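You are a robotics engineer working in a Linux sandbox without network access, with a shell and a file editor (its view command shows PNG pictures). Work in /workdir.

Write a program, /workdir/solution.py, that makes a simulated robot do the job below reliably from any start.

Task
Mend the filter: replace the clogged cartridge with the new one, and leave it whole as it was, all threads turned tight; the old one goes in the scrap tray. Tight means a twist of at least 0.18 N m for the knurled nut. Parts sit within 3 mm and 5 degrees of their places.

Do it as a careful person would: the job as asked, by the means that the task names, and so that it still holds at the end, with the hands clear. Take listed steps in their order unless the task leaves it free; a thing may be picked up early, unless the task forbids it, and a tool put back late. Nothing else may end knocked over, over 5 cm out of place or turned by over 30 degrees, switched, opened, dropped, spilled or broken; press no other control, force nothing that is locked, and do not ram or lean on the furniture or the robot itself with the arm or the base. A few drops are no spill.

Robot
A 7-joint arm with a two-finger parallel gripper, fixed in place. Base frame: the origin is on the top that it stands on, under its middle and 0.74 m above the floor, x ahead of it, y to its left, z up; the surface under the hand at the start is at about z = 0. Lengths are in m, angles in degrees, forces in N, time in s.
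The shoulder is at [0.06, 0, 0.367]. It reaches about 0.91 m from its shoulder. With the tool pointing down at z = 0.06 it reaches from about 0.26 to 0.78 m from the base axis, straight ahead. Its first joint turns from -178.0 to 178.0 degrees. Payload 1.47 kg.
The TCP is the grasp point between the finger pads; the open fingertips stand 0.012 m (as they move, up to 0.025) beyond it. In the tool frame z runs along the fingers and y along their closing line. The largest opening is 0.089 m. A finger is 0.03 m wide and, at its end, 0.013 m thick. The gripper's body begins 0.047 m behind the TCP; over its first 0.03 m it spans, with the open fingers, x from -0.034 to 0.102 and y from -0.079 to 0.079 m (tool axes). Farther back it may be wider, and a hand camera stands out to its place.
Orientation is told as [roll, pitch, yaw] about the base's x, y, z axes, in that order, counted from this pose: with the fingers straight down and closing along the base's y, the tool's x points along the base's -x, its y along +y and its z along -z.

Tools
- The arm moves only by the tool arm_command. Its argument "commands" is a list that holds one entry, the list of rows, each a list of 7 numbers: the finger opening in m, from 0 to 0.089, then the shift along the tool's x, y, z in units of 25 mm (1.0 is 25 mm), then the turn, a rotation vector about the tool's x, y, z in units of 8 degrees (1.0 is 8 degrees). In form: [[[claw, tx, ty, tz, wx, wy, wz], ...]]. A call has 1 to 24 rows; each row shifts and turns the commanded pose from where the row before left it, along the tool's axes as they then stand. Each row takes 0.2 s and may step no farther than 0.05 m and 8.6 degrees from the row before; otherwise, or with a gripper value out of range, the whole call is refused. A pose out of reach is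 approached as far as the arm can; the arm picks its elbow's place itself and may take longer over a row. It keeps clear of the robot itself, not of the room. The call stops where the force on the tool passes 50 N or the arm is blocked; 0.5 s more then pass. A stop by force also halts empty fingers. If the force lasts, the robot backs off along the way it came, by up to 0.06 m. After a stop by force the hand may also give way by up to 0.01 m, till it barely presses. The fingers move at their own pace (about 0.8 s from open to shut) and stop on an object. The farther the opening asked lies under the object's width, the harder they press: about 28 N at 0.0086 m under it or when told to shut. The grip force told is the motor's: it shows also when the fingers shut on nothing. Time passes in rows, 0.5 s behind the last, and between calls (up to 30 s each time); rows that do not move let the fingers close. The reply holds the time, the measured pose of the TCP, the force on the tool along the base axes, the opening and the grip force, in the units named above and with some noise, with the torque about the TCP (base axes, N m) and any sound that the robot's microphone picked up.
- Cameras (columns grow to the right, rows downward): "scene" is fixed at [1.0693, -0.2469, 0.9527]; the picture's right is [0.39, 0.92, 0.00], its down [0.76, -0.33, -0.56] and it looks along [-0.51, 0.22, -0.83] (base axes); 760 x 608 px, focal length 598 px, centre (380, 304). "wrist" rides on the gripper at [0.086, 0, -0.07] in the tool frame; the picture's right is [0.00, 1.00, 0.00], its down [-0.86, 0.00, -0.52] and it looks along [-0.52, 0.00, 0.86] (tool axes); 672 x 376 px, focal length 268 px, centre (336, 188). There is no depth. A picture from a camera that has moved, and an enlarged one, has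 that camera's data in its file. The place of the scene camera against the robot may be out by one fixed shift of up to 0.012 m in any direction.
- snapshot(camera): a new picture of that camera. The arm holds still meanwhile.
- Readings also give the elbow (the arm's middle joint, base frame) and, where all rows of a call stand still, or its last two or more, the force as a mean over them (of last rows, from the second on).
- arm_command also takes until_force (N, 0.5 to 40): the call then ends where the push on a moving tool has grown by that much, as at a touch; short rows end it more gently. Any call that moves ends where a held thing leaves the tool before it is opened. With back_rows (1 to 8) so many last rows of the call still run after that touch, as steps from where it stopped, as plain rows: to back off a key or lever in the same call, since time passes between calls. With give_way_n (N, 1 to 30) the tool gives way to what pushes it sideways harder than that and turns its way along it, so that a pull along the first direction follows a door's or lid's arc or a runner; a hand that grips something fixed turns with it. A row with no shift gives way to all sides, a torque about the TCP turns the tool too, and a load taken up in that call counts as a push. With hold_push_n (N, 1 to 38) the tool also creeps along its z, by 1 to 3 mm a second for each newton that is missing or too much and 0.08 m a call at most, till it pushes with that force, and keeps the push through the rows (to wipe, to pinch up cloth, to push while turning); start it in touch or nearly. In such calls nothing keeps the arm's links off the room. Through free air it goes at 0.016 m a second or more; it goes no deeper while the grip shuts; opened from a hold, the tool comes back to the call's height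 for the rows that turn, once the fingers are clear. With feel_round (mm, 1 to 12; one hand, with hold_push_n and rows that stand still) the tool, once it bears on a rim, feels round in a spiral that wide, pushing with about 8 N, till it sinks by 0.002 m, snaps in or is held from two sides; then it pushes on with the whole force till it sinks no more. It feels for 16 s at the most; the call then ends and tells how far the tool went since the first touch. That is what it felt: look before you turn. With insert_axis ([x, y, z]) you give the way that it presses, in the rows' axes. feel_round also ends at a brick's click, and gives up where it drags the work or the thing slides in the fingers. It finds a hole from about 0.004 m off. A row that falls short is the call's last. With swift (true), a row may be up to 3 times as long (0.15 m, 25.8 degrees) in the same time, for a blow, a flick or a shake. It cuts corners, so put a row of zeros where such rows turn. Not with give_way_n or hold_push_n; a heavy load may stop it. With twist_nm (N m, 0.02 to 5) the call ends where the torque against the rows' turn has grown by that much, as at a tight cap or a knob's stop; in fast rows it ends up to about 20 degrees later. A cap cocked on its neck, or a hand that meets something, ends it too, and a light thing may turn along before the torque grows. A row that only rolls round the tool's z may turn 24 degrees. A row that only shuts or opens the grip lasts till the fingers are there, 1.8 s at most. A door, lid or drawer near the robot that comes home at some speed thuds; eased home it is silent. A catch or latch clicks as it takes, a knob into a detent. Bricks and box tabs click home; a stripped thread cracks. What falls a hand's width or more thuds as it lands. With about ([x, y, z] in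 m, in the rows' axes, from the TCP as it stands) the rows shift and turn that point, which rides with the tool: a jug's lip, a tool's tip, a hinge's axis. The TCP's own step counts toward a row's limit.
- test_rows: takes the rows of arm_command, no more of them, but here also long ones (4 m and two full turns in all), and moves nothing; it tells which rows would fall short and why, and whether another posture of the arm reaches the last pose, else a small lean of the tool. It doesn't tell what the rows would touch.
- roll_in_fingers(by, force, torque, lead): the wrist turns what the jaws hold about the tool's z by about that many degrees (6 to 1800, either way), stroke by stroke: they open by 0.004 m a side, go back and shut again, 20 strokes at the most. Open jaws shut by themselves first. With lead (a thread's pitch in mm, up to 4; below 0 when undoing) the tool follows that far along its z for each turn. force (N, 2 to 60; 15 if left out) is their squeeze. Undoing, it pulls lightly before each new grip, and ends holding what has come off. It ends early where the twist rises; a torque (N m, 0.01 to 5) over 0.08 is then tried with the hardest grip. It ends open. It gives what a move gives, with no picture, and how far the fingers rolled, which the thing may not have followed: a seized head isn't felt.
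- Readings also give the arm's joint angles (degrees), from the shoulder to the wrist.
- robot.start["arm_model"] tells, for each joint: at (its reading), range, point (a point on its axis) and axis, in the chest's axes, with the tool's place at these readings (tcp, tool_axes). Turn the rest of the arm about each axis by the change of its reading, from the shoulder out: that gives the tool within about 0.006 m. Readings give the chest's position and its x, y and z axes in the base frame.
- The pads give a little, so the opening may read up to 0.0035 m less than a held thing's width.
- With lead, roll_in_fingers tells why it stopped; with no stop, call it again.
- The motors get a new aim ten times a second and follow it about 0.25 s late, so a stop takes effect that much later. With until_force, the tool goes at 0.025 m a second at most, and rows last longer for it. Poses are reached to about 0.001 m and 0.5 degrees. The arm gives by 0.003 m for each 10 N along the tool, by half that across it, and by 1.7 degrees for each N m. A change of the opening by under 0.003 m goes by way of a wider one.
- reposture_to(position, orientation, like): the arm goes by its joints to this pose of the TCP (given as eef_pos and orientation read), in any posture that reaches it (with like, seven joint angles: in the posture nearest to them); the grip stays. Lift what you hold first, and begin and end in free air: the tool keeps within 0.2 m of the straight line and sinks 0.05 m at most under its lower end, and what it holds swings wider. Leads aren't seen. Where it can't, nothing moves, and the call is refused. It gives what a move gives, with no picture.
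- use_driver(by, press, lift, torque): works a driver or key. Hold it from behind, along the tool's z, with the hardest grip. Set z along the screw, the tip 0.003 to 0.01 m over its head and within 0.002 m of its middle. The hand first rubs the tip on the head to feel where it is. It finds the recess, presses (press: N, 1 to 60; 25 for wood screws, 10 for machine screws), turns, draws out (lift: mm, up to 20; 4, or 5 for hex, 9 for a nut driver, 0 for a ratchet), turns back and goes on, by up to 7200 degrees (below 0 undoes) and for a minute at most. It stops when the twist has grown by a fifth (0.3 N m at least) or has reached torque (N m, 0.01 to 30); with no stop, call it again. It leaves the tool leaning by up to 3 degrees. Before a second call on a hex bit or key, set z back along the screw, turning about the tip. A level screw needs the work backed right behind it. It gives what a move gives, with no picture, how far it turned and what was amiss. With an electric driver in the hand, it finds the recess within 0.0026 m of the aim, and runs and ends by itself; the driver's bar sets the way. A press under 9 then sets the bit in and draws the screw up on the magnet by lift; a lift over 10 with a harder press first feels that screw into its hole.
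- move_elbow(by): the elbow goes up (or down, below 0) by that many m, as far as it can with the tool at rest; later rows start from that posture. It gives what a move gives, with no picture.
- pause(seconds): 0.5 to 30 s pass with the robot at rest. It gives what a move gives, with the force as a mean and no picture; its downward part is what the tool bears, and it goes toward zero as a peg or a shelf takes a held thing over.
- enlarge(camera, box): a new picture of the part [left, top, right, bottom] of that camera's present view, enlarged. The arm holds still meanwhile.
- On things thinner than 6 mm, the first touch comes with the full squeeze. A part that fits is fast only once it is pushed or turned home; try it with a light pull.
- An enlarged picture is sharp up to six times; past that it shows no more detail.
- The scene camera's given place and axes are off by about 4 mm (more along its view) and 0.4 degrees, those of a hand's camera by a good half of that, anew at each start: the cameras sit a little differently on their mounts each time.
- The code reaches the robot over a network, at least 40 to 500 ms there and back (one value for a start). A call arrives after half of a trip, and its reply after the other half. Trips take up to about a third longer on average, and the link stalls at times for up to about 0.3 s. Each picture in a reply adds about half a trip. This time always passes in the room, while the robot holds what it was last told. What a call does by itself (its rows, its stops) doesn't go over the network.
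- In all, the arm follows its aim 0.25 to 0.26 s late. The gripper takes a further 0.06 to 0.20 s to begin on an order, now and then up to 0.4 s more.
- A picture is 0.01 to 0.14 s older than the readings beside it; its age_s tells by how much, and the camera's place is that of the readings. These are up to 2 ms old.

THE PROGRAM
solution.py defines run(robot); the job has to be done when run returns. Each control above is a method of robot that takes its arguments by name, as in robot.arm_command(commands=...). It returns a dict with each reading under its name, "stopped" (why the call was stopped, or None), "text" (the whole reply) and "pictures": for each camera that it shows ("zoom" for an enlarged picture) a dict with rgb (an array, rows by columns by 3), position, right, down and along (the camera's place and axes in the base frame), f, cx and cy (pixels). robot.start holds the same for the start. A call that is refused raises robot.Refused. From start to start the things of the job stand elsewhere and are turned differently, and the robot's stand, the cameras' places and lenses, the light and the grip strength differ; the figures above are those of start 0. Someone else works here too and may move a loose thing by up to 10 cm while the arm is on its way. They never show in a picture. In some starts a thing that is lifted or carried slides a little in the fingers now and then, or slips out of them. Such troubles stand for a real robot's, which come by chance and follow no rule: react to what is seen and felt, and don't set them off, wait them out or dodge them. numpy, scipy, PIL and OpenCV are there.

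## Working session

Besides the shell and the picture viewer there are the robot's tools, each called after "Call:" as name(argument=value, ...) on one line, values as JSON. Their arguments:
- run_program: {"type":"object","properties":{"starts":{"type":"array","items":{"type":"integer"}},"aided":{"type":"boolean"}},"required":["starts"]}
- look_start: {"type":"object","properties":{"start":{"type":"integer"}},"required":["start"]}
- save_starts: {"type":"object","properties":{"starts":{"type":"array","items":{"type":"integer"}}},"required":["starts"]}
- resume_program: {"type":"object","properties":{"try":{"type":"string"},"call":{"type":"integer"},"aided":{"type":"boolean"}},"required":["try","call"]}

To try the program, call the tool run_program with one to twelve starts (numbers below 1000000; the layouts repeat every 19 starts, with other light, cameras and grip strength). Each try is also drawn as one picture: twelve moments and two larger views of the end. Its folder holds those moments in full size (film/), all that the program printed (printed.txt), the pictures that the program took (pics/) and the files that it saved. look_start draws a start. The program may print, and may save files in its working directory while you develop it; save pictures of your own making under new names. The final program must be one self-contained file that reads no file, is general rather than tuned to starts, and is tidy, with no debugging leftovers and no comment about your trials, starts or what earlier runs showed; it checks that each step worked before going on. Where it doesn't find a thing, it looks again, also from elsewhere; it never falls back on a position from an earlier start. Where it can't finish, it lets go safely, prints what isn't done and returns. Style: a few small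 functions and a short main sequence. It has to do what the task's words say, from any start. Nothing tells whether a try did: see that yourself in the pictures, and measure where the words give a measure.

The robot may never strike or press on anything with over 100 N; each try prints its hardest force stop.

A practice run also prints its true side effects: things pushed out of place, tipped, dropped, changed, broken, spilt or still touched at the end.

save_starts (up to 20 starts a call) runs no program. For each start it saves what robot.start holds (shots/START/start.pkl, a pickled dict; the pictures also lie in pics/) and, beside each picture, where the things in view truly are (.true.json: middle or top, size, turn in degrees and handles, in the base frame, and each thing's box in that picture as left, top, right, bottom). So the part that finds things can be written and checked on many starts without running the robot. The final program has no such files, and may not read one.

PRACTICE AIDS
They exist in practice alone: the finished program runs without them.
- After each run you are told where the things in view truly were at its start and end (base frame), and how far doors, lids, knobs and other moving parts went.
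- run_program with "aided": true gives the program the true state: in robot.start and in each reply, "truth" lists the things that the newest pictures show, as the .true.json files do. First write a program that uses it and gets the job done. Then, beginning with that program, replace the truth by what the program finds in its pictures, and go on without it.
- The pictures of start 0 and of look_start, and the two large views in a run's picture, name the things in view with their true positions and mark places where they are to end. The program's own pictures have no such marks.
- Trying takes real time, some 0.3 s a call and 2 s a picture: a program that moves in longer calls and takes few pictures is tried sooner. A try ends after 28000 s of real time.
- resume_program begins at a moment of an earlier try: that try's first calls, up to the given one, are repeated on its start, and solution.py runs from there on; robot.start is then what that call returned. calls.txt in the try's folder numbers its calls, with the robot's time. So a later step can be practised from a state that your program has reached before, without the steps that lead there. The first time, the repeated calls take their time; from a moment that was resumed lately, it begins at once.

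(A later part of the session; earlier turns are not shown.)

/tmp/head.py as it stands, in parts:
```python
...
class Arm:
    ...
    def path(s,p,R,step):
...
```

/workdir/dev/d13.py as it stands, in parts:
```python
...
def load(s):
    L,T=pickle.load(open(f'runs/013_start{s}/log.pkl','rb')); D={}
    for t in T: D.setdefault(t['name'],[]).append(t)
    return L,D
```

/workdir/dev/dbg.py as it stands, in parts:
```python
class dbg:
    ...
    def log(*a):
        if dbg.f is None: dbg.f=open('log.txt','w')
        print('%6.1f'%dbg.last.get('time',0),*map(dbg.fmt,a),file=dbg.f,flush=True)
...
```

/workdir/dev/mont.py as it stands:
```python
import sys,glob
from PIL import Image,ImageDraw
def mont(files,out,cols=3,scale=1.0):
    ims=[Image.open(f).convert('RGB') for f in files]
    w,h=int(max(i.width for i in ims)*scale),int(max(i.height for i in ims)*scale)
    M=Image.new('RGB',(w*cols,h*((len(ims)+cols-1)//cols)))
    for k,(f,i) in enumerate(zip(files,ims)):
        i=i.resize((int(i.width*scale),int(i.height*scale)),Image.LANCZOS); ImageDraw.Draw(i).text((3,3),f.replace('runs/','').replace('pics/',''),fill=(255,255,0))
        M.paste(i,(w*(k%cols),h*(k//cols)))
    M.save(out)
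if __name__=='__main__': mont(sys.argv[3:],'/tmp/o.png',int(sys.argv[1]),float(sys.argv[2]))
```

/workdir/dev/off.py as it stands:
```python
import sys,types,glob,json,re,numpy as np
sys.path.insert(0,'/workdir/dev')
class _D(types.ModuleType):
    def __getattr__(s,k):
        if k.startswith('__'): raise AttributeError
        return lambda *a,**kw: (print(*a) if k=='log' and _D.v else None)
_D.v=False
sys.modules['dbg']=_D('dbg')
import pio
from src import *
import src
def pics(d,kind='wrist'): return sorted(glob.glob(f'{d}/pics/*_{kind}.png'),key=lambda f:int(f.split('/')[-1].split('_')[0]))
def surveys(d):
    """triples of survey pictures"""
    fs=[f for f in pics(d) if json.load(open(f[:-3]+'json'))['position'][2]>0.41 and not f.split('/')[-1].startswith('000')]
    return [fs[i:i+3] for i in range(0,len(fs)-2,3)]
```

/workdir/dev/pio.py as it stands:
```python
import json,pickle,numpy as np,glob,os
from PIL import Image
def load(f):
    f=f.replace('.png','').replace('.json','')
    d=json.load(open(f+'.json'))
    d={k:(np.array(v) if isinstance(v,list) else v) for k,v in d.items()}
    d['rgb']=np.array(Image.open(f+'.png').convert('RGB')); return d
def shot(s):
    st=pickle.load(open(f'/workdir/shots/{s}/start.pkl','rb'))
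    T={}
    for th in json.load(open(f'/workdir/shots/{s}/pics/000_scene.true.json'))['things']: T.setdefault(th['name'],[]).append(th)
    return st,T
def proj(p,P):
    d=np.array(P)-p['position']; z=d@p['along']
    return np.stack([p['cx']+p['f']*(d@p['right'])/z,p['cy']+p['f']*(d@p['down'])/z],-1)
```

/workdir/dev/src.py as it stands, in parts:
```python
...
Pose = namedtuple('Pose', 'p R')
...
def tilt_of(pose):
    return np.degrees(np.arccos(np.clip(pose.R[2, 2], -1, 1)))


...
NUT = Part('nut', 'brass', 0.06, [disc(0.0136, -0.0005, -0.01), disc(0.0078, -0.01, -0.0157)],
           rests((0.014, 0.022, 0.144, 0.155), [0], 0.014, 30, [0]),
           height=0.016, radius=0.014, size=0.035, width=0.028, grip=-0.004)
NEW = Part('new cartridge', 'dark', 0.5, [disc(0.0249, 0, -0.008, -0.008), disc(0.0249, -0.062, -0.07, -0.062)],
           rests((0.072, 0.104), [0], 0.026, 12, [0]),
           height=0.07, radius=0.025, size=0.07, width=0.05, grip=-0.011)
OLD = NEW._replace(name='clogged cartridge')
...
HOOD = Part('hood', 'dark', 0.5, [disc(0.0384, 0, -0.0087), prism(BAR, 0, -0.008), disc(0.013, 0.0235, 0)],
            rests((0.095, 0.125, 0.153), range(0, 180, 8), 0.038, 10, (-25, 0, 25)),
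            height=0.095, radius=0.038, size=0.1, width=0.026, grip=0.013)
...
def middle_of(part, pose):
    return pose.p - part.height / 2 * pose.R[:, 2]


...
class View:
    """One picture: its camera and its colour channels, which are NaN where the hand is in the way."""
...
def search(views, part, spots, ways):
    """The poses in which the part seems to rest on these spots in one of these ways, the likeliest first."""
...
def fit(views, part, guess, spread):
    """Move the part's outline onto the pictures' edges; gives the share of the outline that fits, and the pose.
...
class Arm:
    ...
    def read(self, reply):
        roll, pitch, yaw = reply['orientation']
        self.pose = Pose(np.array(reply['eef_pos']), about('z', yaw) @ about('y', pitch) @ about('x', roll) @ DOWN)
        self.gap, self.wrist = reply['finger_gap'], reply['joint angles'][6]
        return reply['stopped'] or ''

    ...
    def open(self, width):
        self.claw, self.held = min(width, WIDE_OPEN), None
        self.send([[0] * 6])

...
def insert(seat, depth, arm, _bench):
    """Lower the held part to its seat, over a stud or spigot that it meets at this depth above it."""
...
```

```bash
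cd /workdir && grep -v -E "stop:|   truth|height|in hand| way|tray\?" runs/023_start0/log.txt | cut -c1-150 | sed -n 14,200p
```

```text
  41.6   collar 0.0756
  41.6 found nut [0.6135 0.0199 0.1328] tilt 0 yaw -178.6
  61.3   fit010 nut 1 [0.0393 -0.0216 -0.4206] tilt 0.0 share 0.98
 143.3 undo -980  [0.3292 0.1187 15.3] [('fil', 0.09, 0.0, 0), ('knu', 0.136, -98.0, 0)]
 156.0   fit011 nut 1 [-0.076 -0.0548 2.501] tilt 0.0 share 0.96
 234.1 undo -980  [1.529 0.6187 17.1] [('fil', 0.09, 0.0, 0), ('knu', 0.138, 162.0, 0)]
 246.7   fit012 nut 1 [0.0575 0.0002 4.947] tilt 0.0 share 0.96
 268.4 undo -260 it has come off its thread and is still held [0.3292 0.7187 22.1] [('fil', 0.09, 0.0, 0), ('knu', 0.144, 62.0, 0)]
 272.9 place nut [0.456 0.204 0.016] tilt 0 turn -60
 282.2 landing 405 0
 296.4 set down nut -0.0008
 305.4 guess nut [0.456 0.204 0.016] tilt 0 score None
 312.2   fit014 nut 2 [-2.003 -0.4224 3.959] tilt 16.3 share 0.86
 312.2   collar 0.0647
 312.2 found nut [0.4548 0.2015 0.0123] tilt 16.31 yaw -227.1
 315.3 guess nut [0.4855 0.0196 0.141] tilt 0 score None
 322.9   fit015 nut 2 [0.191 0.3851 -0.7721] tilt 3.7 share 0.94
 322.9   collar 0.1005
 322.9 found nut [0.4857 0.02 0.1322] tilt 0 yaw -177.5
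 342.4   fit016 nut 1 [-0.0096 -0.0318 -0.5083] tilt 0.0 share 0.96
 424.4 undo -990  [0.3292 0.5174 15.7] [('fil', 0.09, 0.0, 0), ('knu', 0.136, -88.0, 0)]
 437.5   fit017 nut 1 [-0.0553 -0.0167 2.692] tilt 0.0 share 0.96
 514.4 undo -990  [0.4292 0.3174 18] [('fil', 0.09, 0.0, 0), ('knu', 0.139, -175.0, 0)]
 527.5   fit018 nut 1 [-0.0464 -0.0195 5.077] tilt 0.0 share 0.96
 603.0 undo -568  [0.8292 0.0174 20.4] [('fil', 0.09, 0.0, 0), ('knu', 0.139, 97.0, 0)]
 609.1   fit019 nut 1 [-0.0063 0.0111 5.936] tilt 0.0 share 0.96
 655.0 undo -383  [0.1292 0.3174 19.1] [('fil', 0.09, 0.0, 0), ('knu', 0.139, 97.0, 0)]
 666.4   fit020 nut 1 [-0.0616 -0.0055 5.876] tilt 0.0 share 0.94
 711.1 undo -405  [0.3292 0.4174 22.2] [('fil', 0.09, 0.0, 0), ('knu', 0.139, 97.0, 0)]
 722.9   fit021 nut 1 [-0.0201 -0.0032 5.737] tilt 0.0 share 0.96
 779.5 undo -455  [0.3292 0.4174 22.3] [('fil', 0.09, 0.0, 0), ('knu', 0.139, 97.0, 0)]
 787.1   fit022 nut 1 [0.0536 0.0167 5.779] tilt 0.0 share 0.96
 832.5 undo -439  [0.2292 0.1174 22.1] [('fil', 0.09, 0.0, 0), ('knu', 0.139, 97.0, 0)]
 845.2   fit023 nut 1 [0.0048 0.0099 5.73] tilt 0.0 share 0.94
 885.0 undo -451 it has come off its thread and is still held [0.2292 0.7174 23.4] [('fil', 0.09, 0.0, 0), ('knu', 0.144, 174.0, 0)]
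 889.6 place nut [0.372 -0.036 0.016] tilt 0 turn -10
 897.5 landing 405 0
 911.1 set down nut 0.0005
 919.7 guess nut [0.372 -0.036 0.016] tilt 0 score None
 928.0   fit025 nut 2 [-2.358 1.644 1.944] tilt 14.0 share 0.86
 928.0   collar 0.0696
 928.0 found nut [0.3696 -0.0344 0.0099] tilt 0 yaw -208
 928.0 ===== take_the_hood_off
 931.1 guess hood [0.5495 0.0196 0.125] tilt 0 score None
 938.8   fit026 hood 2 [-0.1193 0.1933 -0.2236] tilt 0.4 share 0.87
 938.8 found hood [0.5494 0.0198 0.0773] tilt 0 yaw -89.97
 950.3 pick hood lean 0 turn 87.71
 958.8   fit028 hood 1 [0.272 -0.5526 -0.678] tilt 0.0 share 0.77
 979.2 place hood [0.348 0.108 0.095] tilt 0 turn 0
 983.9 landing 4 0
 998.2 set down hood -0.0012
1005.3 guess hood [0.348 0.108 0.095] tilt 0 score None
1013.3   fit030 hood 2 [-0.4673 0.3091 -0.5173] tilt 0.1 share 0.98
1013.3 found hood [0.3475 0.1083 0.047] tilt 0 yaw -159.6
1013.3 ===== scrap_the_clogged_cartridge
1016.4 guess clogged cartridge [0.5495 0.0196 0.1] tilt 0 score None
1024.2   fit031 clogged cartridge 2 [0.1255 0.2239 0.1461] tilt 0.0 share 0.98
1024.2   pleats -0.3359
1024.2 found clogged cartridge [0.5496 0.0199 0.0651] tilt 0 yaw -180.7
1035.6 pick clogged cartridge lean 0 turn -2.278
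1043.3   fit032 clogged cartridge 1 [-0.3098 -0.0197 -0.2802] tilt 0.0 share 0.94
1067.7 place clogged cartridge [0.8265 0.0082 0.0743] tilt 20 turn -20.61
1073.4 landing 0 0
1086.4 set down clogged cartridge 0.0037
1093.6 guess clogged cartridge [0.8265 0.0082 0.0743] tilt 20 score None
1101.6   fit034 clogged cartridge 2 [-0.225 0.6361 10.59] tilt 24.7 share 0.29
1101.6   fit035 clogged cartridge 2 [-0.225 0.6361 10.59] tilt 24.7 share 0.29
1113.7 guess clogged cartridge [0.696 -0.06 0.072] tilt 0 score 0.4969
1130.4   fit036 clogged cartridge 2 [3.095 2.081 -1.604] tilt 0.0 share 0.96
1130.4   pleats -0.0113
1130.4   pleats -0.0252
1130.4 guess clogged cartridge [0.864 0 0.072] tilt 0 score 0.2757
1138.1   fit037 clogged cartridge 2 [-5.201 -1.554 2.371] tilt 0.3 share 0.72
1138.1   fit038 clogged cartridge 2 [-5.201 -1.554 2.371] tilt 0.3 share 0.72
1138.1   pleats -0.4331
1138.1 found clogged cartridge [0.8588 -0.0016 0.0394] tilt 0 yaw -0.0873
1150.0 ===== put_the_new_cartridge_in
1164.0 guess new cartridge [0.696 -0.06 0.072] tilt 0 score 0.4975
1175.4 short [0.696 -0.06 0.25] [0.6912 -0.0611 0.2486]
1182.0   fit039 new cartridge 2 [2.877 2.24 -2.403] tilt 0.0 share 0.98
1182.0   pleats -0.0116
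1182.0   pleats -0.0243
1182.0 found new cartridge [0.6989 -0.0578 0.0346] tilt 0 yaw -3.233
1193.5 pick new cartridge lean -5 turn -3.067
1202.6   fit041 new cartridge 1 [-0.3101 -0.1094 0.0382] tilt 0.0 share 0.88
1233.5   fit042 new cartridge 1 [0.9127 -0.7108 0.1763] tilt 1.0 share 0.71
1233.5 hold new cartridge [-0.0084 0.706 5.393] [-0.2143 4.095 0.0094] 0.7115
1241.7   fit043 new cartridge 1 [-3.643 0.5491 -1.964] tilt 1.1 share 0.52
1241.7 hold new cartridge [-3.497 0.1505 7.618] [-0.2226 3.095 0.0115] 0.5208
1251.0 touch new cartridge 12.08 [0.9262 0.643]
1255.1 feel new cartridge -0.8184 [0.0262 0.943]
1262.2 guess new cartridge [0.5495 0.0196 0.1] tilt 0 score None
1270.2   fit044 new cartridge 2 [0.2657 0.3913 -0.1231] tilt 0.1 share 0.94
1270.2   pleats -0.0127
1270.2   pleats -0.0165
1270.2 found new cartridge [0.5497 0.02 0.0649] tilt 0 yaw -182.4
1270.2 ===== put_the_hood_on
1273.3 guess hood [0.3475 0.1083 0.0945] tilt 0 score None
1281.0   fit045 hood 2 [-0.0978 -0.0067 -0.3037] tilt 0.1 share 0.97
1281.0 found hood [0.3474 0.1083 0.0467] tilt 0 yaw -159.7
1292.5 pick hood lean -5 turn -0.3116
1299.5   fit047 hood 1 [-0.2978 -0.0505 0.0441] tilt 0.0 share 0.88
1324.9   fit048 hood 1 [-0.5512 0.4387 -0.3049] tilt 1.8 share 0.88
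1324.9 hold hood [1.65 -0.5521 29.82] [0.3298 3.204 0.0341] 0.878
1331.5   fit049 hood 1 [0.3138 -0.1001 0.3148] tilt 1.2 share 0.95
1331.5 hold hood [1.532 -0.2371 29.51] [0.3656 4.603 -0.003] 0.9516
1344.6 touch hood -0.1433 [1.281 0.7263]
1351.3 guess hood [0.5495 0.0196 0.125] tilt 0 score None
1358.5   fit050 hood 2 [0.9861 0.9732 -0.6534] tilt 0.3 share 0.87
1358.5 found hood [0.5505 0.0206 0.0768] tilt 0 yaw -89.97
1358.5 ===== put_the_nuts_on
1361.6 guess nut [0.454 0.2036 0.02] tilt 16 score None
1369.4   fit051 nut 2 [-0.4246 0.1696 -0.3578] tilt 20.7 share 0.94
1369.4   collar 0.0661
1369.4 found nut [0.455 0.2013 0.0121] tilt 20.67 yaw -239.8
1380.9 pick nut lean -5 turn -87.13
1390.3   fit053 nut 1 [-0.8358 1.208 -4.617] tilt 20.7 share 0.73
1424.1   fit054 nut 1 [4.977 -0.2128 2.036] tilt 5.4 share 0.97
1424.1 hold nut [4.488 0.3779 10.19] [-0.0748 -0.7361 0.0033] 0.9667
1427.2   fit055 nut 1 [0.4344 -0.1078 -0.2031] tilt 3.0 share 0.99
1427.2 hold nut [4.917 0.5 10.39] [-0.1055 -3.301 0.0047] 0.9864
1436.2 touch nut 18.31 [0.55 0.634]
1446.1 feel nut 8.908 [3.95 -0.266]
1448.1 push nut 8.408 [3.85 -0.266]
1448.1 !! INSERT nut 0.0084
1452.0   fit056 nut 1 [-0.9455 0.1246 -1.322] tilt 2.5 share 1.00
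1452.0 hold nut [3.895 0.3469 11.65] [-0.1443 -6.069 0.0062] 1
1461.1 touch nut 16.32 [0.4428 0.3827]
1465.5 feel nut 5.124 [2.343 -0.1173]
1467.4 push nut 4.624 [2.243 -0.1173]
1467.4 !! INSERT nut 0.0046
1471.3   fit057 nut 1 [-0.1985 0.1762 -0.6155] tilt 2.2 share 0.97
1471.3 hold nut [3.637 0.166 12.24] [-0.1666 -8.468 0.008] 0.9677
1478.4 touch nut 15.72 [-0.7695 -0.52]
1484.0 feel nut 2.425 [1.631 -0.02]
1490.6 guess nut [0.6135 0.0197 0.147] tilt 0 score None
1498.9   fit058 nut 2 [0.1008 -0.0285 -0.5522] tilt 0.9 share 0.95
1498.9   collar 0.0403
1498.9 found nut [0.6136 0.0197 0.1384] tilt 0 yaw -175.2
1506.1   fit059 nut 1 [0.0932 -0.0219 5.665] tilt 0.0 share 0.94
1583.4 down 1160  [0.7292 0.1187 14.7] [('fil', 0.09, 0.0, 0), ('knu', 0.136, 177.0, 0)]
1596.3   fit060 nut 1 [0.0477 -0.0042 2.486] tilt 0.0 share 0.94
1665.2 down 910  [0.3292 -0.0813 10.7] [('fil', 0.09, 0.0, 0), ('knu', 0.133, -12.0, 0)]
1670.9 guess nut [0.3696 -0.0344 0.0179] tilt 0 score None
1679.0   fit061 nut 2 [0.2388 0.611 1.53] tilt 14.4 share 0.75
1679.0   fit062 nut 2 [0.2256 0.5932 1.378] tilt 14.6 share 0.77
1679.0   collar 0.0906
1679.0 found nut [0.3699 -0.0338 0.0113] tilt 0 yaw -10.41
1691.7 pick nut lean -5 turn -129.2
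1702.7   fit064 nut 1 [-1.415 -2.526 -1.492] tilt 0.0 share 0.94
1731.4   fit065 nut 1 [-2.533 -0.3796 -3.49] tilt 1.1 share 1.03
1731.4 hold nut [-2.529 0.2857 16.32] [-0.0048 3.955 0.0002] 1.028
1734.3   fit066 nut 1 [-0.411 -0.1734 -0.2794] tilt 0.7 share 1.03
1734.3 hold nut [-2.927 0.4391 16.63] [-0.0204 3.31 0.0008] 1.028
1743.8 touch nut 11.87 [-1.029 0.106]
1754.4 feel nut -1.032 [-1.229 -0.094]
1761.1 guess nut [0.4855 0.0196 0.147] tilt 0 score None
1769.0   fit067 nut 2 [0.5613 0.1935 -0.5847] tilt 3.6 share 0.93
1769.0   collar 0.0252
1769.0 found nut [0.486 0.0198 0.1384] tilt 0 yaw -178.7
1773.2   fit068 nut 1 [0.2003 -0.0532 5.179] tilt 0.0 share 0.96
1854.0 down 1130  [-0.1708 0.0174 13.5] [('fil', 0.09, 0.0, 0), ('knu', 0.136, 41.0, 0)]
1866.1   fit069 nut 1 [-0.0186 0.0099 2.495] tilt 0.0 share 0.94
1935.8 down 940  [0.2292 -0.0826 12.1] [('fil', 0.09, 0.0, 0), ('knu', 0.133, 180.0, 0)]
1935.8 ===== tighten_the_nuts
1947.8   fit070 nut 1 [0.1395 -0.0225 -0.1803] tilt 0.0 share 0.92
1961.4 alt0 45  [0.8292 -0.3813 11.7] [('fil', 0.09, 0.0, 0), ('knu', 0.133, -57.0, 0)]
1968.3   fit071 nut 1 [0.0109 0.0116 -0.1866] tilt 0.0 share 0.96
1983.5 alt1 45  [0.1292 0.1174 11.7] [('fil', 0.09, 0.0, 0), ('knu', 0.133, 135.0, 0)]
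1990.4   fit072 nut 1 [0.0261 0.0151 -0.5967] tilt 0.0 share 0.94
2008.8 alt0 45  [0.8292 -0.5813 12.3] [('fil', 0.09, 0.0, 0), ('knu', 0.133, -103.0, 0)]
2015.8   fit073 nut 1 [0.0302 0.0284 -0.5899] tilt 0.0 share 0.96
2034.1 alt1 45  [0.6292 0.5174 12.4] [('fil', 0.09, 0.0, 0), ('knu', 0.133, 90.0, 0)]
2041.0   fit074 nut 1 [0.1345 -0.0211 -0.1948] tilt 0.0 share 0.92
2068.6 alt0 33 TQ [0.4292 -0.2813 11.7] [('fil', 0.09, 0.0, 0), ('knu', 0.133, -136.0, 0)]
2075.0   fit075 nut 1 [0.1454 -0.0297 -0.3852] tilt 0.0 share 0.94
2095.7 alt1 24 TQ [0.3292 0.1174 11.3] [('fil', 0.09, 0.0, 0), ('knu', 0.133, 55.0, 0)]
2102.4   fit076 nut 1 [0.1064 -0.0143 -0.2808] tilt 0.0 share 0.96
2128.3 alt0 1 TQ [0.3292 -0.0813 13.3] [('fil', 0.09, 0.0, 0), ('knu', 0.133, -136.0, 0)]
2134.8   fit077 nut 1 [0.0032 0.016 -0.6849] tilt 0.0 share 0.96
2140.1 short [0.4855 0.0196 0.153] [0.4855 0.0206 0.158]
2161.4 alt1 1 TQ [0.1292 -0.5826 12.1] [('fil', 0.09, 0.0, 0), ('knu', 0.133, 51.0, 0)]
2167.9   fit078 nut 1 [0.1395 -0.0279 0.1639] tilt 0.0 share 0.96
2193.8 alt0 1 TQ [0.0292 -0.5813 12.6] [('fil', 0.09, 0.0, 0), ('knu', 0.133, -136.0, 0)]
2200.3   fit079 nut 1 [0.0233 -0.0163 -0.2728] tilt 0.0 share 0.96
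2225.4 alt1 1 TQ [0.4292 0.0174 12.3] [('fil', 0.09, 0.0, 0), ('knu', 0.133, 48.0, 0)]
```

```bash
cd /workdir && python3 dev/mont.py 2 0.9 runs/023_start0/fit014_nut.jpg runs/023_start0/fit051_nut.jpg runs/023_start0/fit062_nut.jpg runs/023_start0/fit015_nut.jpg runs/023_start0/fit035_clogged.jpg runs/023_start0/fit038_clogged.jpg; grep -E "truth nut" runs/023_start0/log.txt | cut -c1-200 | head -8
```

```text
  41.6    truth nut tcp [0.6135 0.0189 0.2503] true [('knu', [0.486, 0.02, 0.133], 0.0, 0), ('knu', [0.614, 0.02, 0.133], 0.0, 0)]
 312.2    truth nut tcp [0.4539 0.2047 0.2519] true [('knu', [0.486, 0.02, 0.133], 0.0, 0), ('knu', [0.455, 0.202, 0.008], -166.0, 0)]
 322.9    truth nut tcp [0.4863 0.0196 0.2494] true [('knu', [0.486, 0.02, 0.133], 0.0, 0), ('knu', [0.455, 0.202, 0.008], -166.0, 0)]
 928.0    truth nut tcp [0.3725 -0.037 0.2495] true [('knu', [0.37, -0.035, 0.008], -46.0, 0), ('knu', [0.455, 0.202, 0.008], -166.0, 0)]
1369.4    truth nut tcp [0.4537 0.2023 0.2499] true [('knu', [0.37, -0.035, 0.008], -46.0, 0), ('knu', [0.455, 0.202, 0.008], -166.0, 0)]
1498.9    truth nut tcp [0.613 0.0197 0.2503] true [('knu', [0.37, -0.035, 0.008], -46.0, 0), ('knu', [0.614, 0.02, 0.139], -104.0, 0)]
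1679.0    truth nut tcp [0.369 -0.0349 0.249] true [('knu', [0.37, -0.035, 0.008], -46.0, 0), ('knu', [0.614, 0.02, 0.133], -12.0, 0)]
1769.0    truth nut tcp [0.4863 0.0191 0.2501] true [('knu', [0.486, 0.02, 0.139], 91.0, 0), ('knu', [0.614, 0.02, 0.133], -12.0, 0)]
```

View /tmp/o.png

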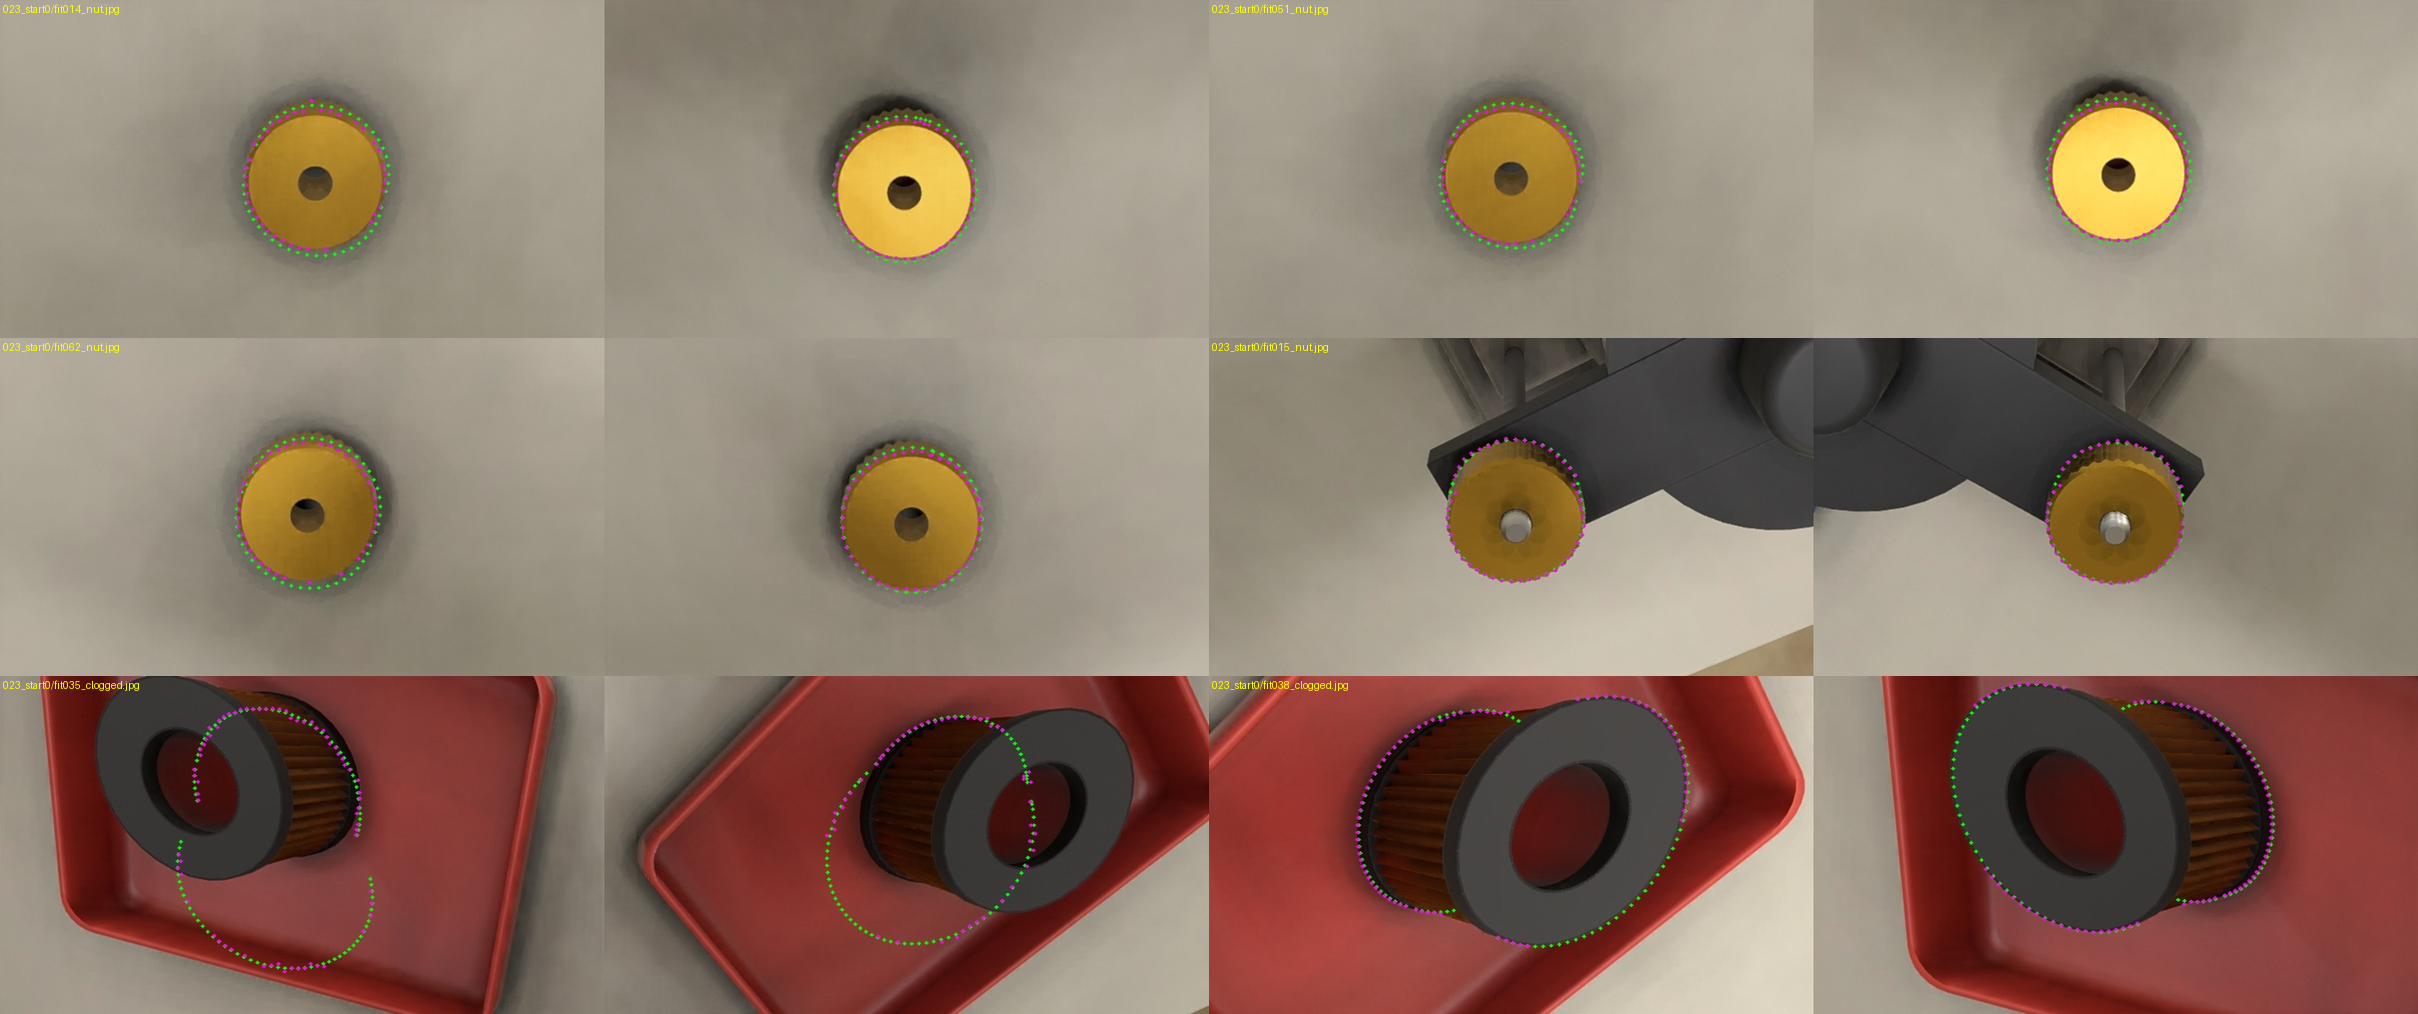

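```bash
cd /workdir && cat > dev/zooms.py <<'EOF'
"""pairs of locate zooms with truth, from aided runs"""
import sys,re,json,glob,ast; sys.path.insert(0,'/workdir/dev')
from off import *
def calib(d):
    L=open(d+'/log.txt').read(); m=re.search(r'calib \[(.*?)\] (\S+) mount \[(.*?)\] \[(.*?)\]',L)
    f=lambda s: np.array([float(x) for x in s.split()])
    return f(m[1]),float(m[2]),np.r_[f(m[3])/1000,f(m[4])]
def white(d): return View(pio.load(pics(d)[1])).white
def zooms(d): return pics(d,'zoom')
if __name__=='__main__':
    d=sys.argv[1]; print(open(zooms(d)[0][:-3]+'json').read()[:600]); print(sorted(glob.glob(d+'/pics/*'))[:14])
EOF
python3 dev/zooms.py runs/023_start0; head -c 600 runs/023_start0/calls.txt
```

```text
{"position": [0.5369, -0.0643, 0.2717], "right": [-0.9919, 0.1273, 0.0022], "down": [0.11, 0.8479, 0.5186], "along": [0.0642, 0.5147, -0.8549], "f": 1292.4, "cx": -195.9, "cy": 202.0, "age_s": 0.037}
['runs/023_start0/pics/000_scene.json', 'runs/023_start0/pics/000_scene.png', 'runs/023_start0/pics/000_wrist.json', 'runs/023_start0/pics/000_wrist.png', 'runs/023_start0/pics/002_wrist.json', 'runs/023_start0/pics/002_wrist.png', 'runs/023_start0/pics/005_wrist.json', 'runs/023_start0/pics/005_wrist.png', 'runs/023_start0/pics/007_wrist.json', 'runs/023_start0/pics/007_wrist.png', 'runs/023_start0/pics/010_zoom.json', 'runs/023_start0/pics/010_zoom.png', 'runs/023_start0/pics/011_zoom.json', 'runs/023_start0/pics/011_zoom.png']
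1 4.4 s arm_command
2 4.8 s snapshot
3 8.6 s arm_command
4 9.1 s snapshot
5 12.8 s arm_command
6 13.3 s snapshot
7 16.8 s arm_command
8 17.3 s enlarge
9 18.0 s enlarge
10 21.0 s arm_command
11 21.4 s enlarge
12 22.2 s enlarge
13 26.1 s arm_command
14 26.5 s enlarge
15 27.3 s enlarge
16 30.4 s arm_command
17 30.8 s enlarge
18 31.6 s enlarge
19 33.1 s arm_command
20 34.2 s arm_command
21 36.6 s arm_command
22 37.0 s enlarge
23 41.6 s arm_command
24 42.0 s enlarge
25 44.6 s arm_command
26 45.0 s snapshot
27 48.9 s arm_command
28 49.3 s snapshot
29 53.0 s arm_command
30 53.5 s snapshot
31 56.1 s a
```

```bash
cd /workdir && df -h . | tail -1 && cat > dev/t11.py <<'EOF'
import sys; sys.path.insert(0,'/workdir/dev')
from zooms import *
rows=[]
for d in ['runs/023_start0','runs/023_start6']:
    calls=[(int(l.split()[0]),float(l.split()[1])) for l in open(d+'/calls.txt') if 'enlarge' in l]
    w=white(d)
    ts=[float(l.split()[0]) for l in open(d+'/log.txt') if 'found nut' in l and float(l.split()[5].strip(']'))<.03][:2]
    row=[[],[],[]]
    for t in ts:
        for n,_ in [c for c in calls if c[1]<=t+.05][-2:]:
            p=pio.load(f'{d}/pics/{n:03d}_zoom.png'); rgb=p['rgb'].astype('f4'); r,g,b=(rgb/w/3).transpose(2,0,1); tot=r+g+b+.05
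            h,W=r.shape; sl=np.s_[h//2-120:h//2+120,W//2-120:W//2+120]
            row[0].append(p['rgb'][sl])
            for k,c in ((1,.2),(2,.08)): row[k].append(np.repeat((np.clip((g-b)/tot,0,c)/c*255)[sl][...,None],3,2).astype('u1'))
    rows.append(np.vstack([np.hstack(r) for r in row]))
cv2.imwrite('/tmp/o.png',np.hstack(rows)[...,::-1])
EOF
python3 dev/t11.py
```

```text
/dev/vda        252G  3.3G   78G   4% /Traceback (most recent call last):
  File "/workdir/dev/t11.py", line 11, in <module>
    p=pio.load(f'{d}/pics/{n:03d}_zoom.png'); rgb=p['rgb'].astype('f4'); r,g,b=(rgb/w/3).transpose(2,0,1); tot=r+g+b+.05
  File "/workdir/dev/pio.py", line 5, in load
    d=json.load(open(f+'.json'))
                ~~~~^^^^^^^^^^^
FileNotFoundError: [Errno 2] No such file or directory: 'runs/023_start0/pics/056_zoom.json'
```

View /tmp/o.png

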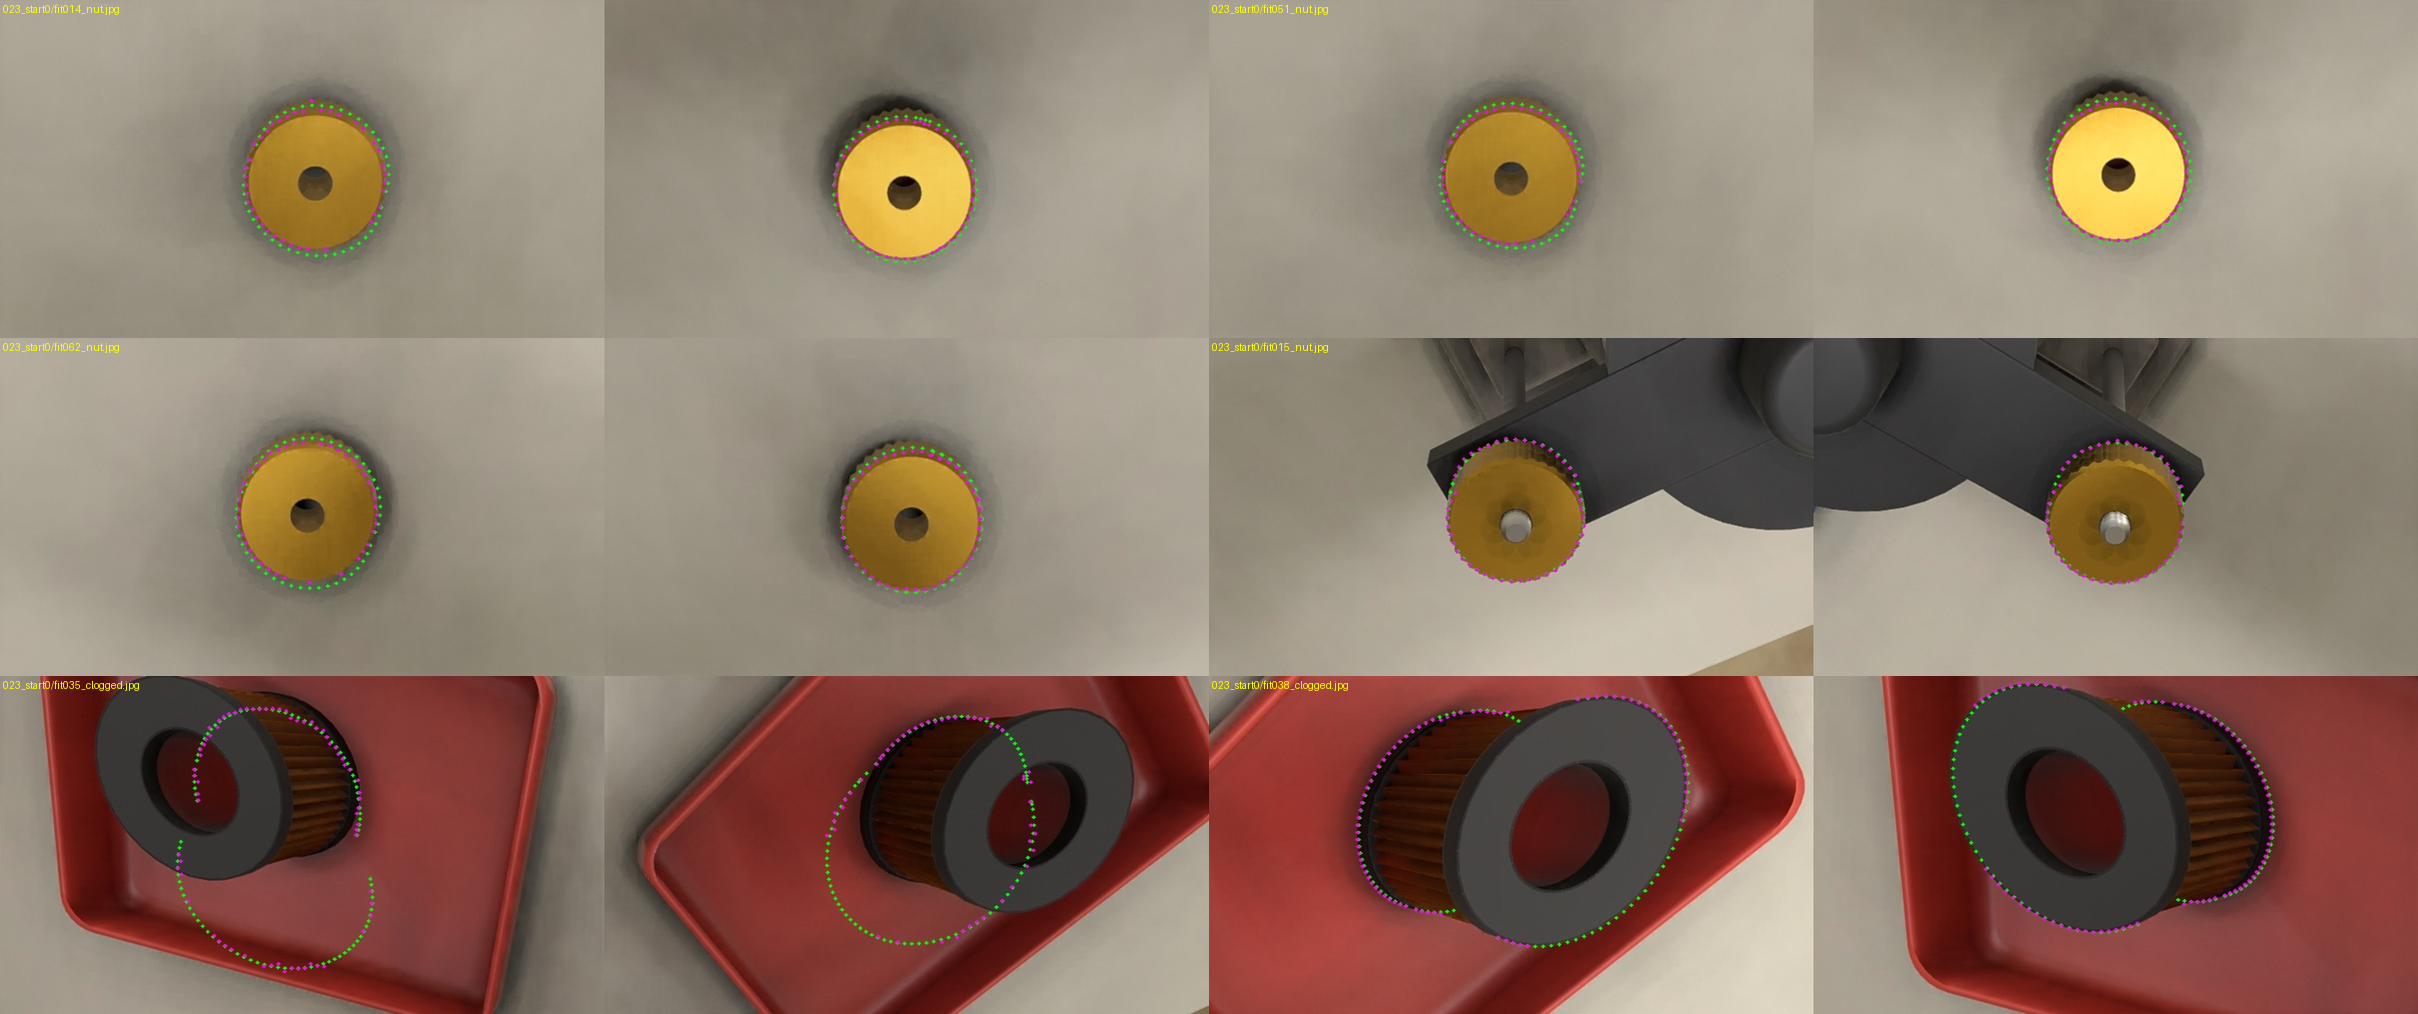

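```bash
cd /workdir && rm /tmp/o.png; sed -i "s|calls=\[(int(l.split()\[0\]),float(l.split()\[1\])) for l in open(d+'/calls.txt') if 'enlarge' in l\]|calls=list(zip(zooms(d),[float(l.split()[1]) for l in open(d+'/calls.txt') if 'enlarge' in l]))|; s|pio.load(f'{d}/pics/{n:03d}_zoom.png')|pio.load(n)|" dev/t11.py && python3 dev/t11.py && ls -la /tmp/o.png
```

```text
-rw-r--r-- 1 agent agent 1235205 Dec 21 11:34 /tmp/o.png
```

View /tmp/o.png

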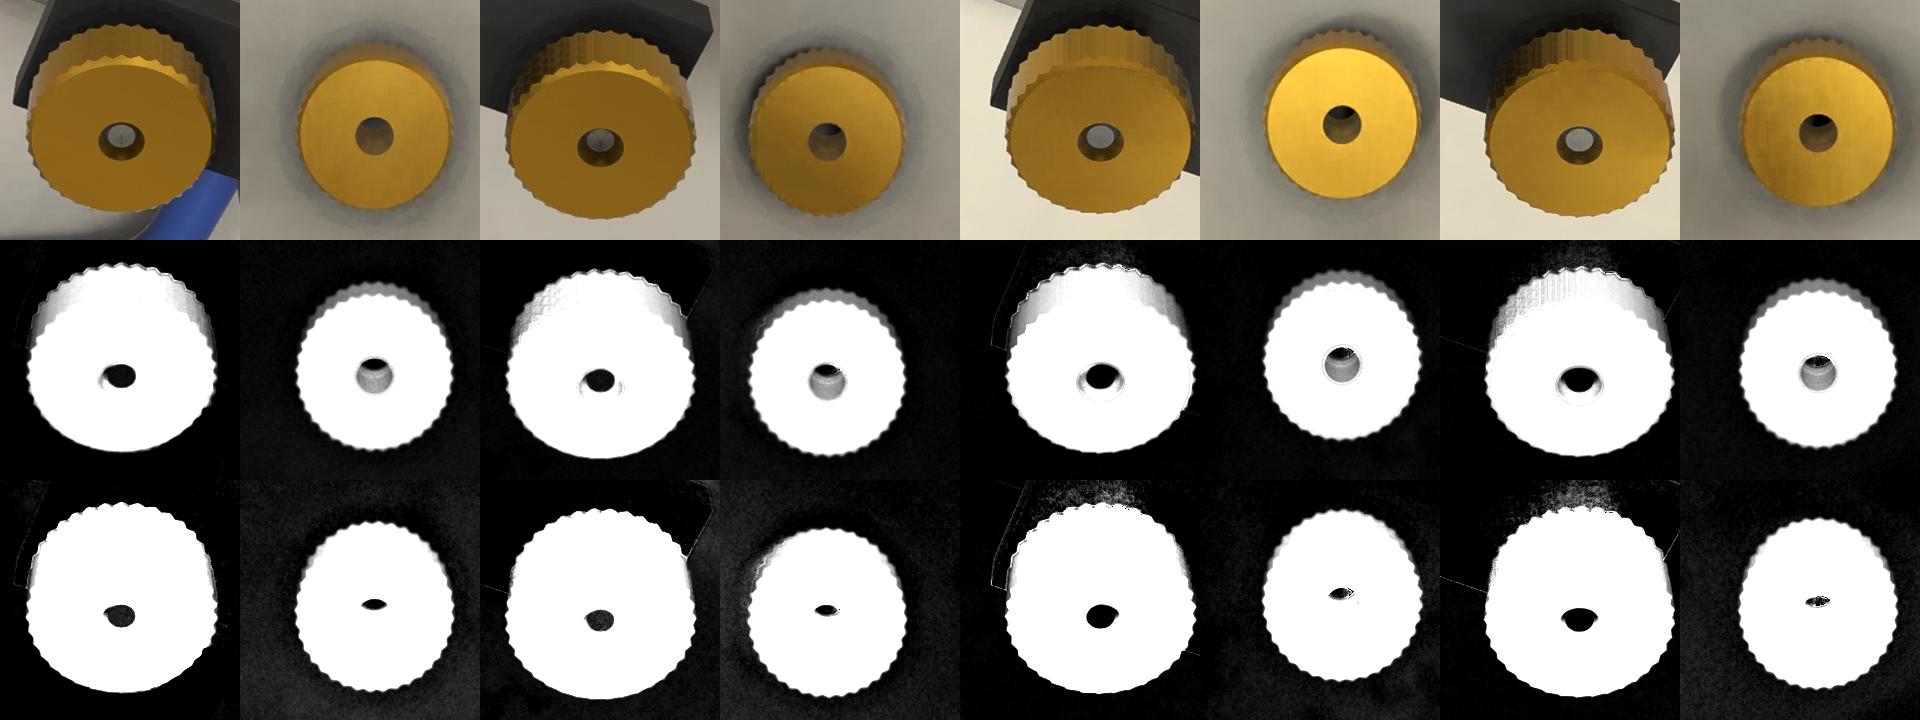

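```bash
cd /workdir && cat > dev/t12.py <<'EOF'
"""replay recognise on logged locate pairs"""
import sys,time; sys.path.insert(0,'/workdir/dev')
from zooms import *
PARTS={'nut':NUT,'hood':HOOD,'new':NEW,'clogged':OLD}
def cases(d):
    calls=list(zip(zooms(d),[float(l.split()[1]) for l in open(d+'/calls.txt') if 'enlarge' in l]))
    L=open(d+'/log.txt').read().split('\n'); w=white(d); mount=calib(d)[2]
    for i,l in enumerate(L):
        if ' guess ' in l and i+1<len(L) and ' fit' in L[i+1]:
            t=float(L[i+1].split()[0]); part=PARTS[l.split()[2]]
            g=np.array([float(x) for x in re.search(r'\[(.*?)\]',l)[1].split()])
            T=None;F=None
            for m in L[i+1:i+10]:
                if ' guess ' in m: break
                if ' found ' in m: F=m
                if 'truth' in m and 'true' in m: T=ast.literal_eval(m[m.index('true')+5:])
            yield t,part,g,[View(pio.load(f),w,mount) for f,_ in [c for c in calls if c[1]<=t+1][-2:]],T,F
if __name__=='__main__':
  for d in sys.argv[2:]:
    for t,part,g,V,T,F in cases(d):
        if sys.argv[1] not in part.name or not T: continue
        share,p=fit(V,part,Pose(g,np.eye(3)),[0.008, 0.008, 0.008, 10, 10, 10])
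        e=min((middle_of(part,p)-np.array(x[1]) for x in T),key=np.linalg.norm)
        print('%.0f z%.3f share %.2f tilt %.1f err %s'%(t,g[2],share,tilt_of(p),np.round(e*1000,1)),end=' | ')
    print()
EOF
for c in 0.12 0.09; do sed -i "s|brass=np.clip((g - b) / total, 0, [0-9.]*)|brass=np.clip((g - b) / total, 0, $c)|" dev/src.py; echo $c; OMP_NUM_THREADS=1 python3 dev/t12.py nut runs/023_start0 runs/023_start6; done
```

```text
0.12
42 z0.141 share 0.95 tilt 1.2 err [-0.5 -0.3 -0. ] | 312 z0.016 share 0.94 tilt 1.9 err [-0.5  0.1  0.3] | 323 z0.141 share 0.98 tilt 2.0 err [-0.6 -0.3 -0.5] | 928 z0.016 share 0.93 tilt 3.4 err [-0.7 -0.3  0.3] | 1369 z0.020 share 0.93 tilt 1.0 err [-0.5  0.1 -0.1] | 1499 z0.147 share 0.95 tilt 0.6 err [-0.5 -0.4 -0.3] | 1679 z0.018 share 0.86 tilt 3.0 err [-0.9 -0.2 -0.1] | 1769 z0.147 share 0.97 tilt 1.6 err [-0.3 -0.2 -0.3] | 
36 z0.141 share 0.92 tilt 1.6 err [ 0.8 -0.  -0.6] | 307 z0.016 share 0.79 tilt 1.0 err [ 0.9 -0.2 -3.4] | 318 z0.141 share 0.95 tilt 1.6 err [ 0.2 -0.7 -0.7] | 570 z0.016 share 0.89 tilt 1.6 err [ 0.9  0.6 -2.1] | 926 z0.015 share 0.88 tilt 1.8 err [ 1.1 -0.  -2.2] | 1001 z0.147 share 0.96 tilt 1.3 err [ 0.8  0.  -0.4] | 1170 z0.016 share 0.91 tilt 1.2 err [ 0.8  0.5 -2.7] | 1243 z0.147 share 0.95 tilt 0.9 err [ 0.2 -0.8 -0.9] | 
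0.09
42 z0.141 share 0.98 tilt 1.4 err [-0.4 -0.3  0.1] | 312 z0.016 share 0.97 tilt 0.8 err [-0.5  0.3  0.3] | 323 z0.141 share 1.00 tilt 2.9 err [-0.6 -0.3 -0.5] | 928 z0.016 share 0.96 tilt 0.9 err [-0.9 -0.1  0.3] | 1369 z0.020 share 0.98 tilt 0.9 err [-0.5  0.1 -0.1] | 1499 z0.147 share 0.98 tilt 0.8 err [-0.5 -0.4 -0.3] | 1679 z0.018 share 0.87 tilt 1.3 err [-0.8 -0.1 -0.1] | 1769 z0.147 share 0.99 tilt 1.2 err [-0.3 -0.2 -0.2] | 
36 z0.141 share 0.91 tilt 1.8 err [ 0.8 -0.  -0.5] | 307 z0.016 share 0.83 tilt 1.9 err [ 1.  -0.2 -3.3] | 318 z0.141 share 0.96 tilt 1.3 err [ 0.2 -0.7 -0.7] | 570 z0.016 share 0.96 tilt 2.5 err [ 0.9  0.6 -2.1] | 926 z0.015 share 0.93 tilt 2.1 err [ 1.1 -0.1 -2.2] | 1001 z0.147 share 0.98 tilt 1.1 err [ 0.8  0.  -0.4] | 1170 z0.016 share 0.94 tilt 2.6 err [ 0.8  0.5 -2.5] | 1243 z0.147 share 0.97 tilt 0.6 err [ 0.2 -0.7 -0.9] | 
```

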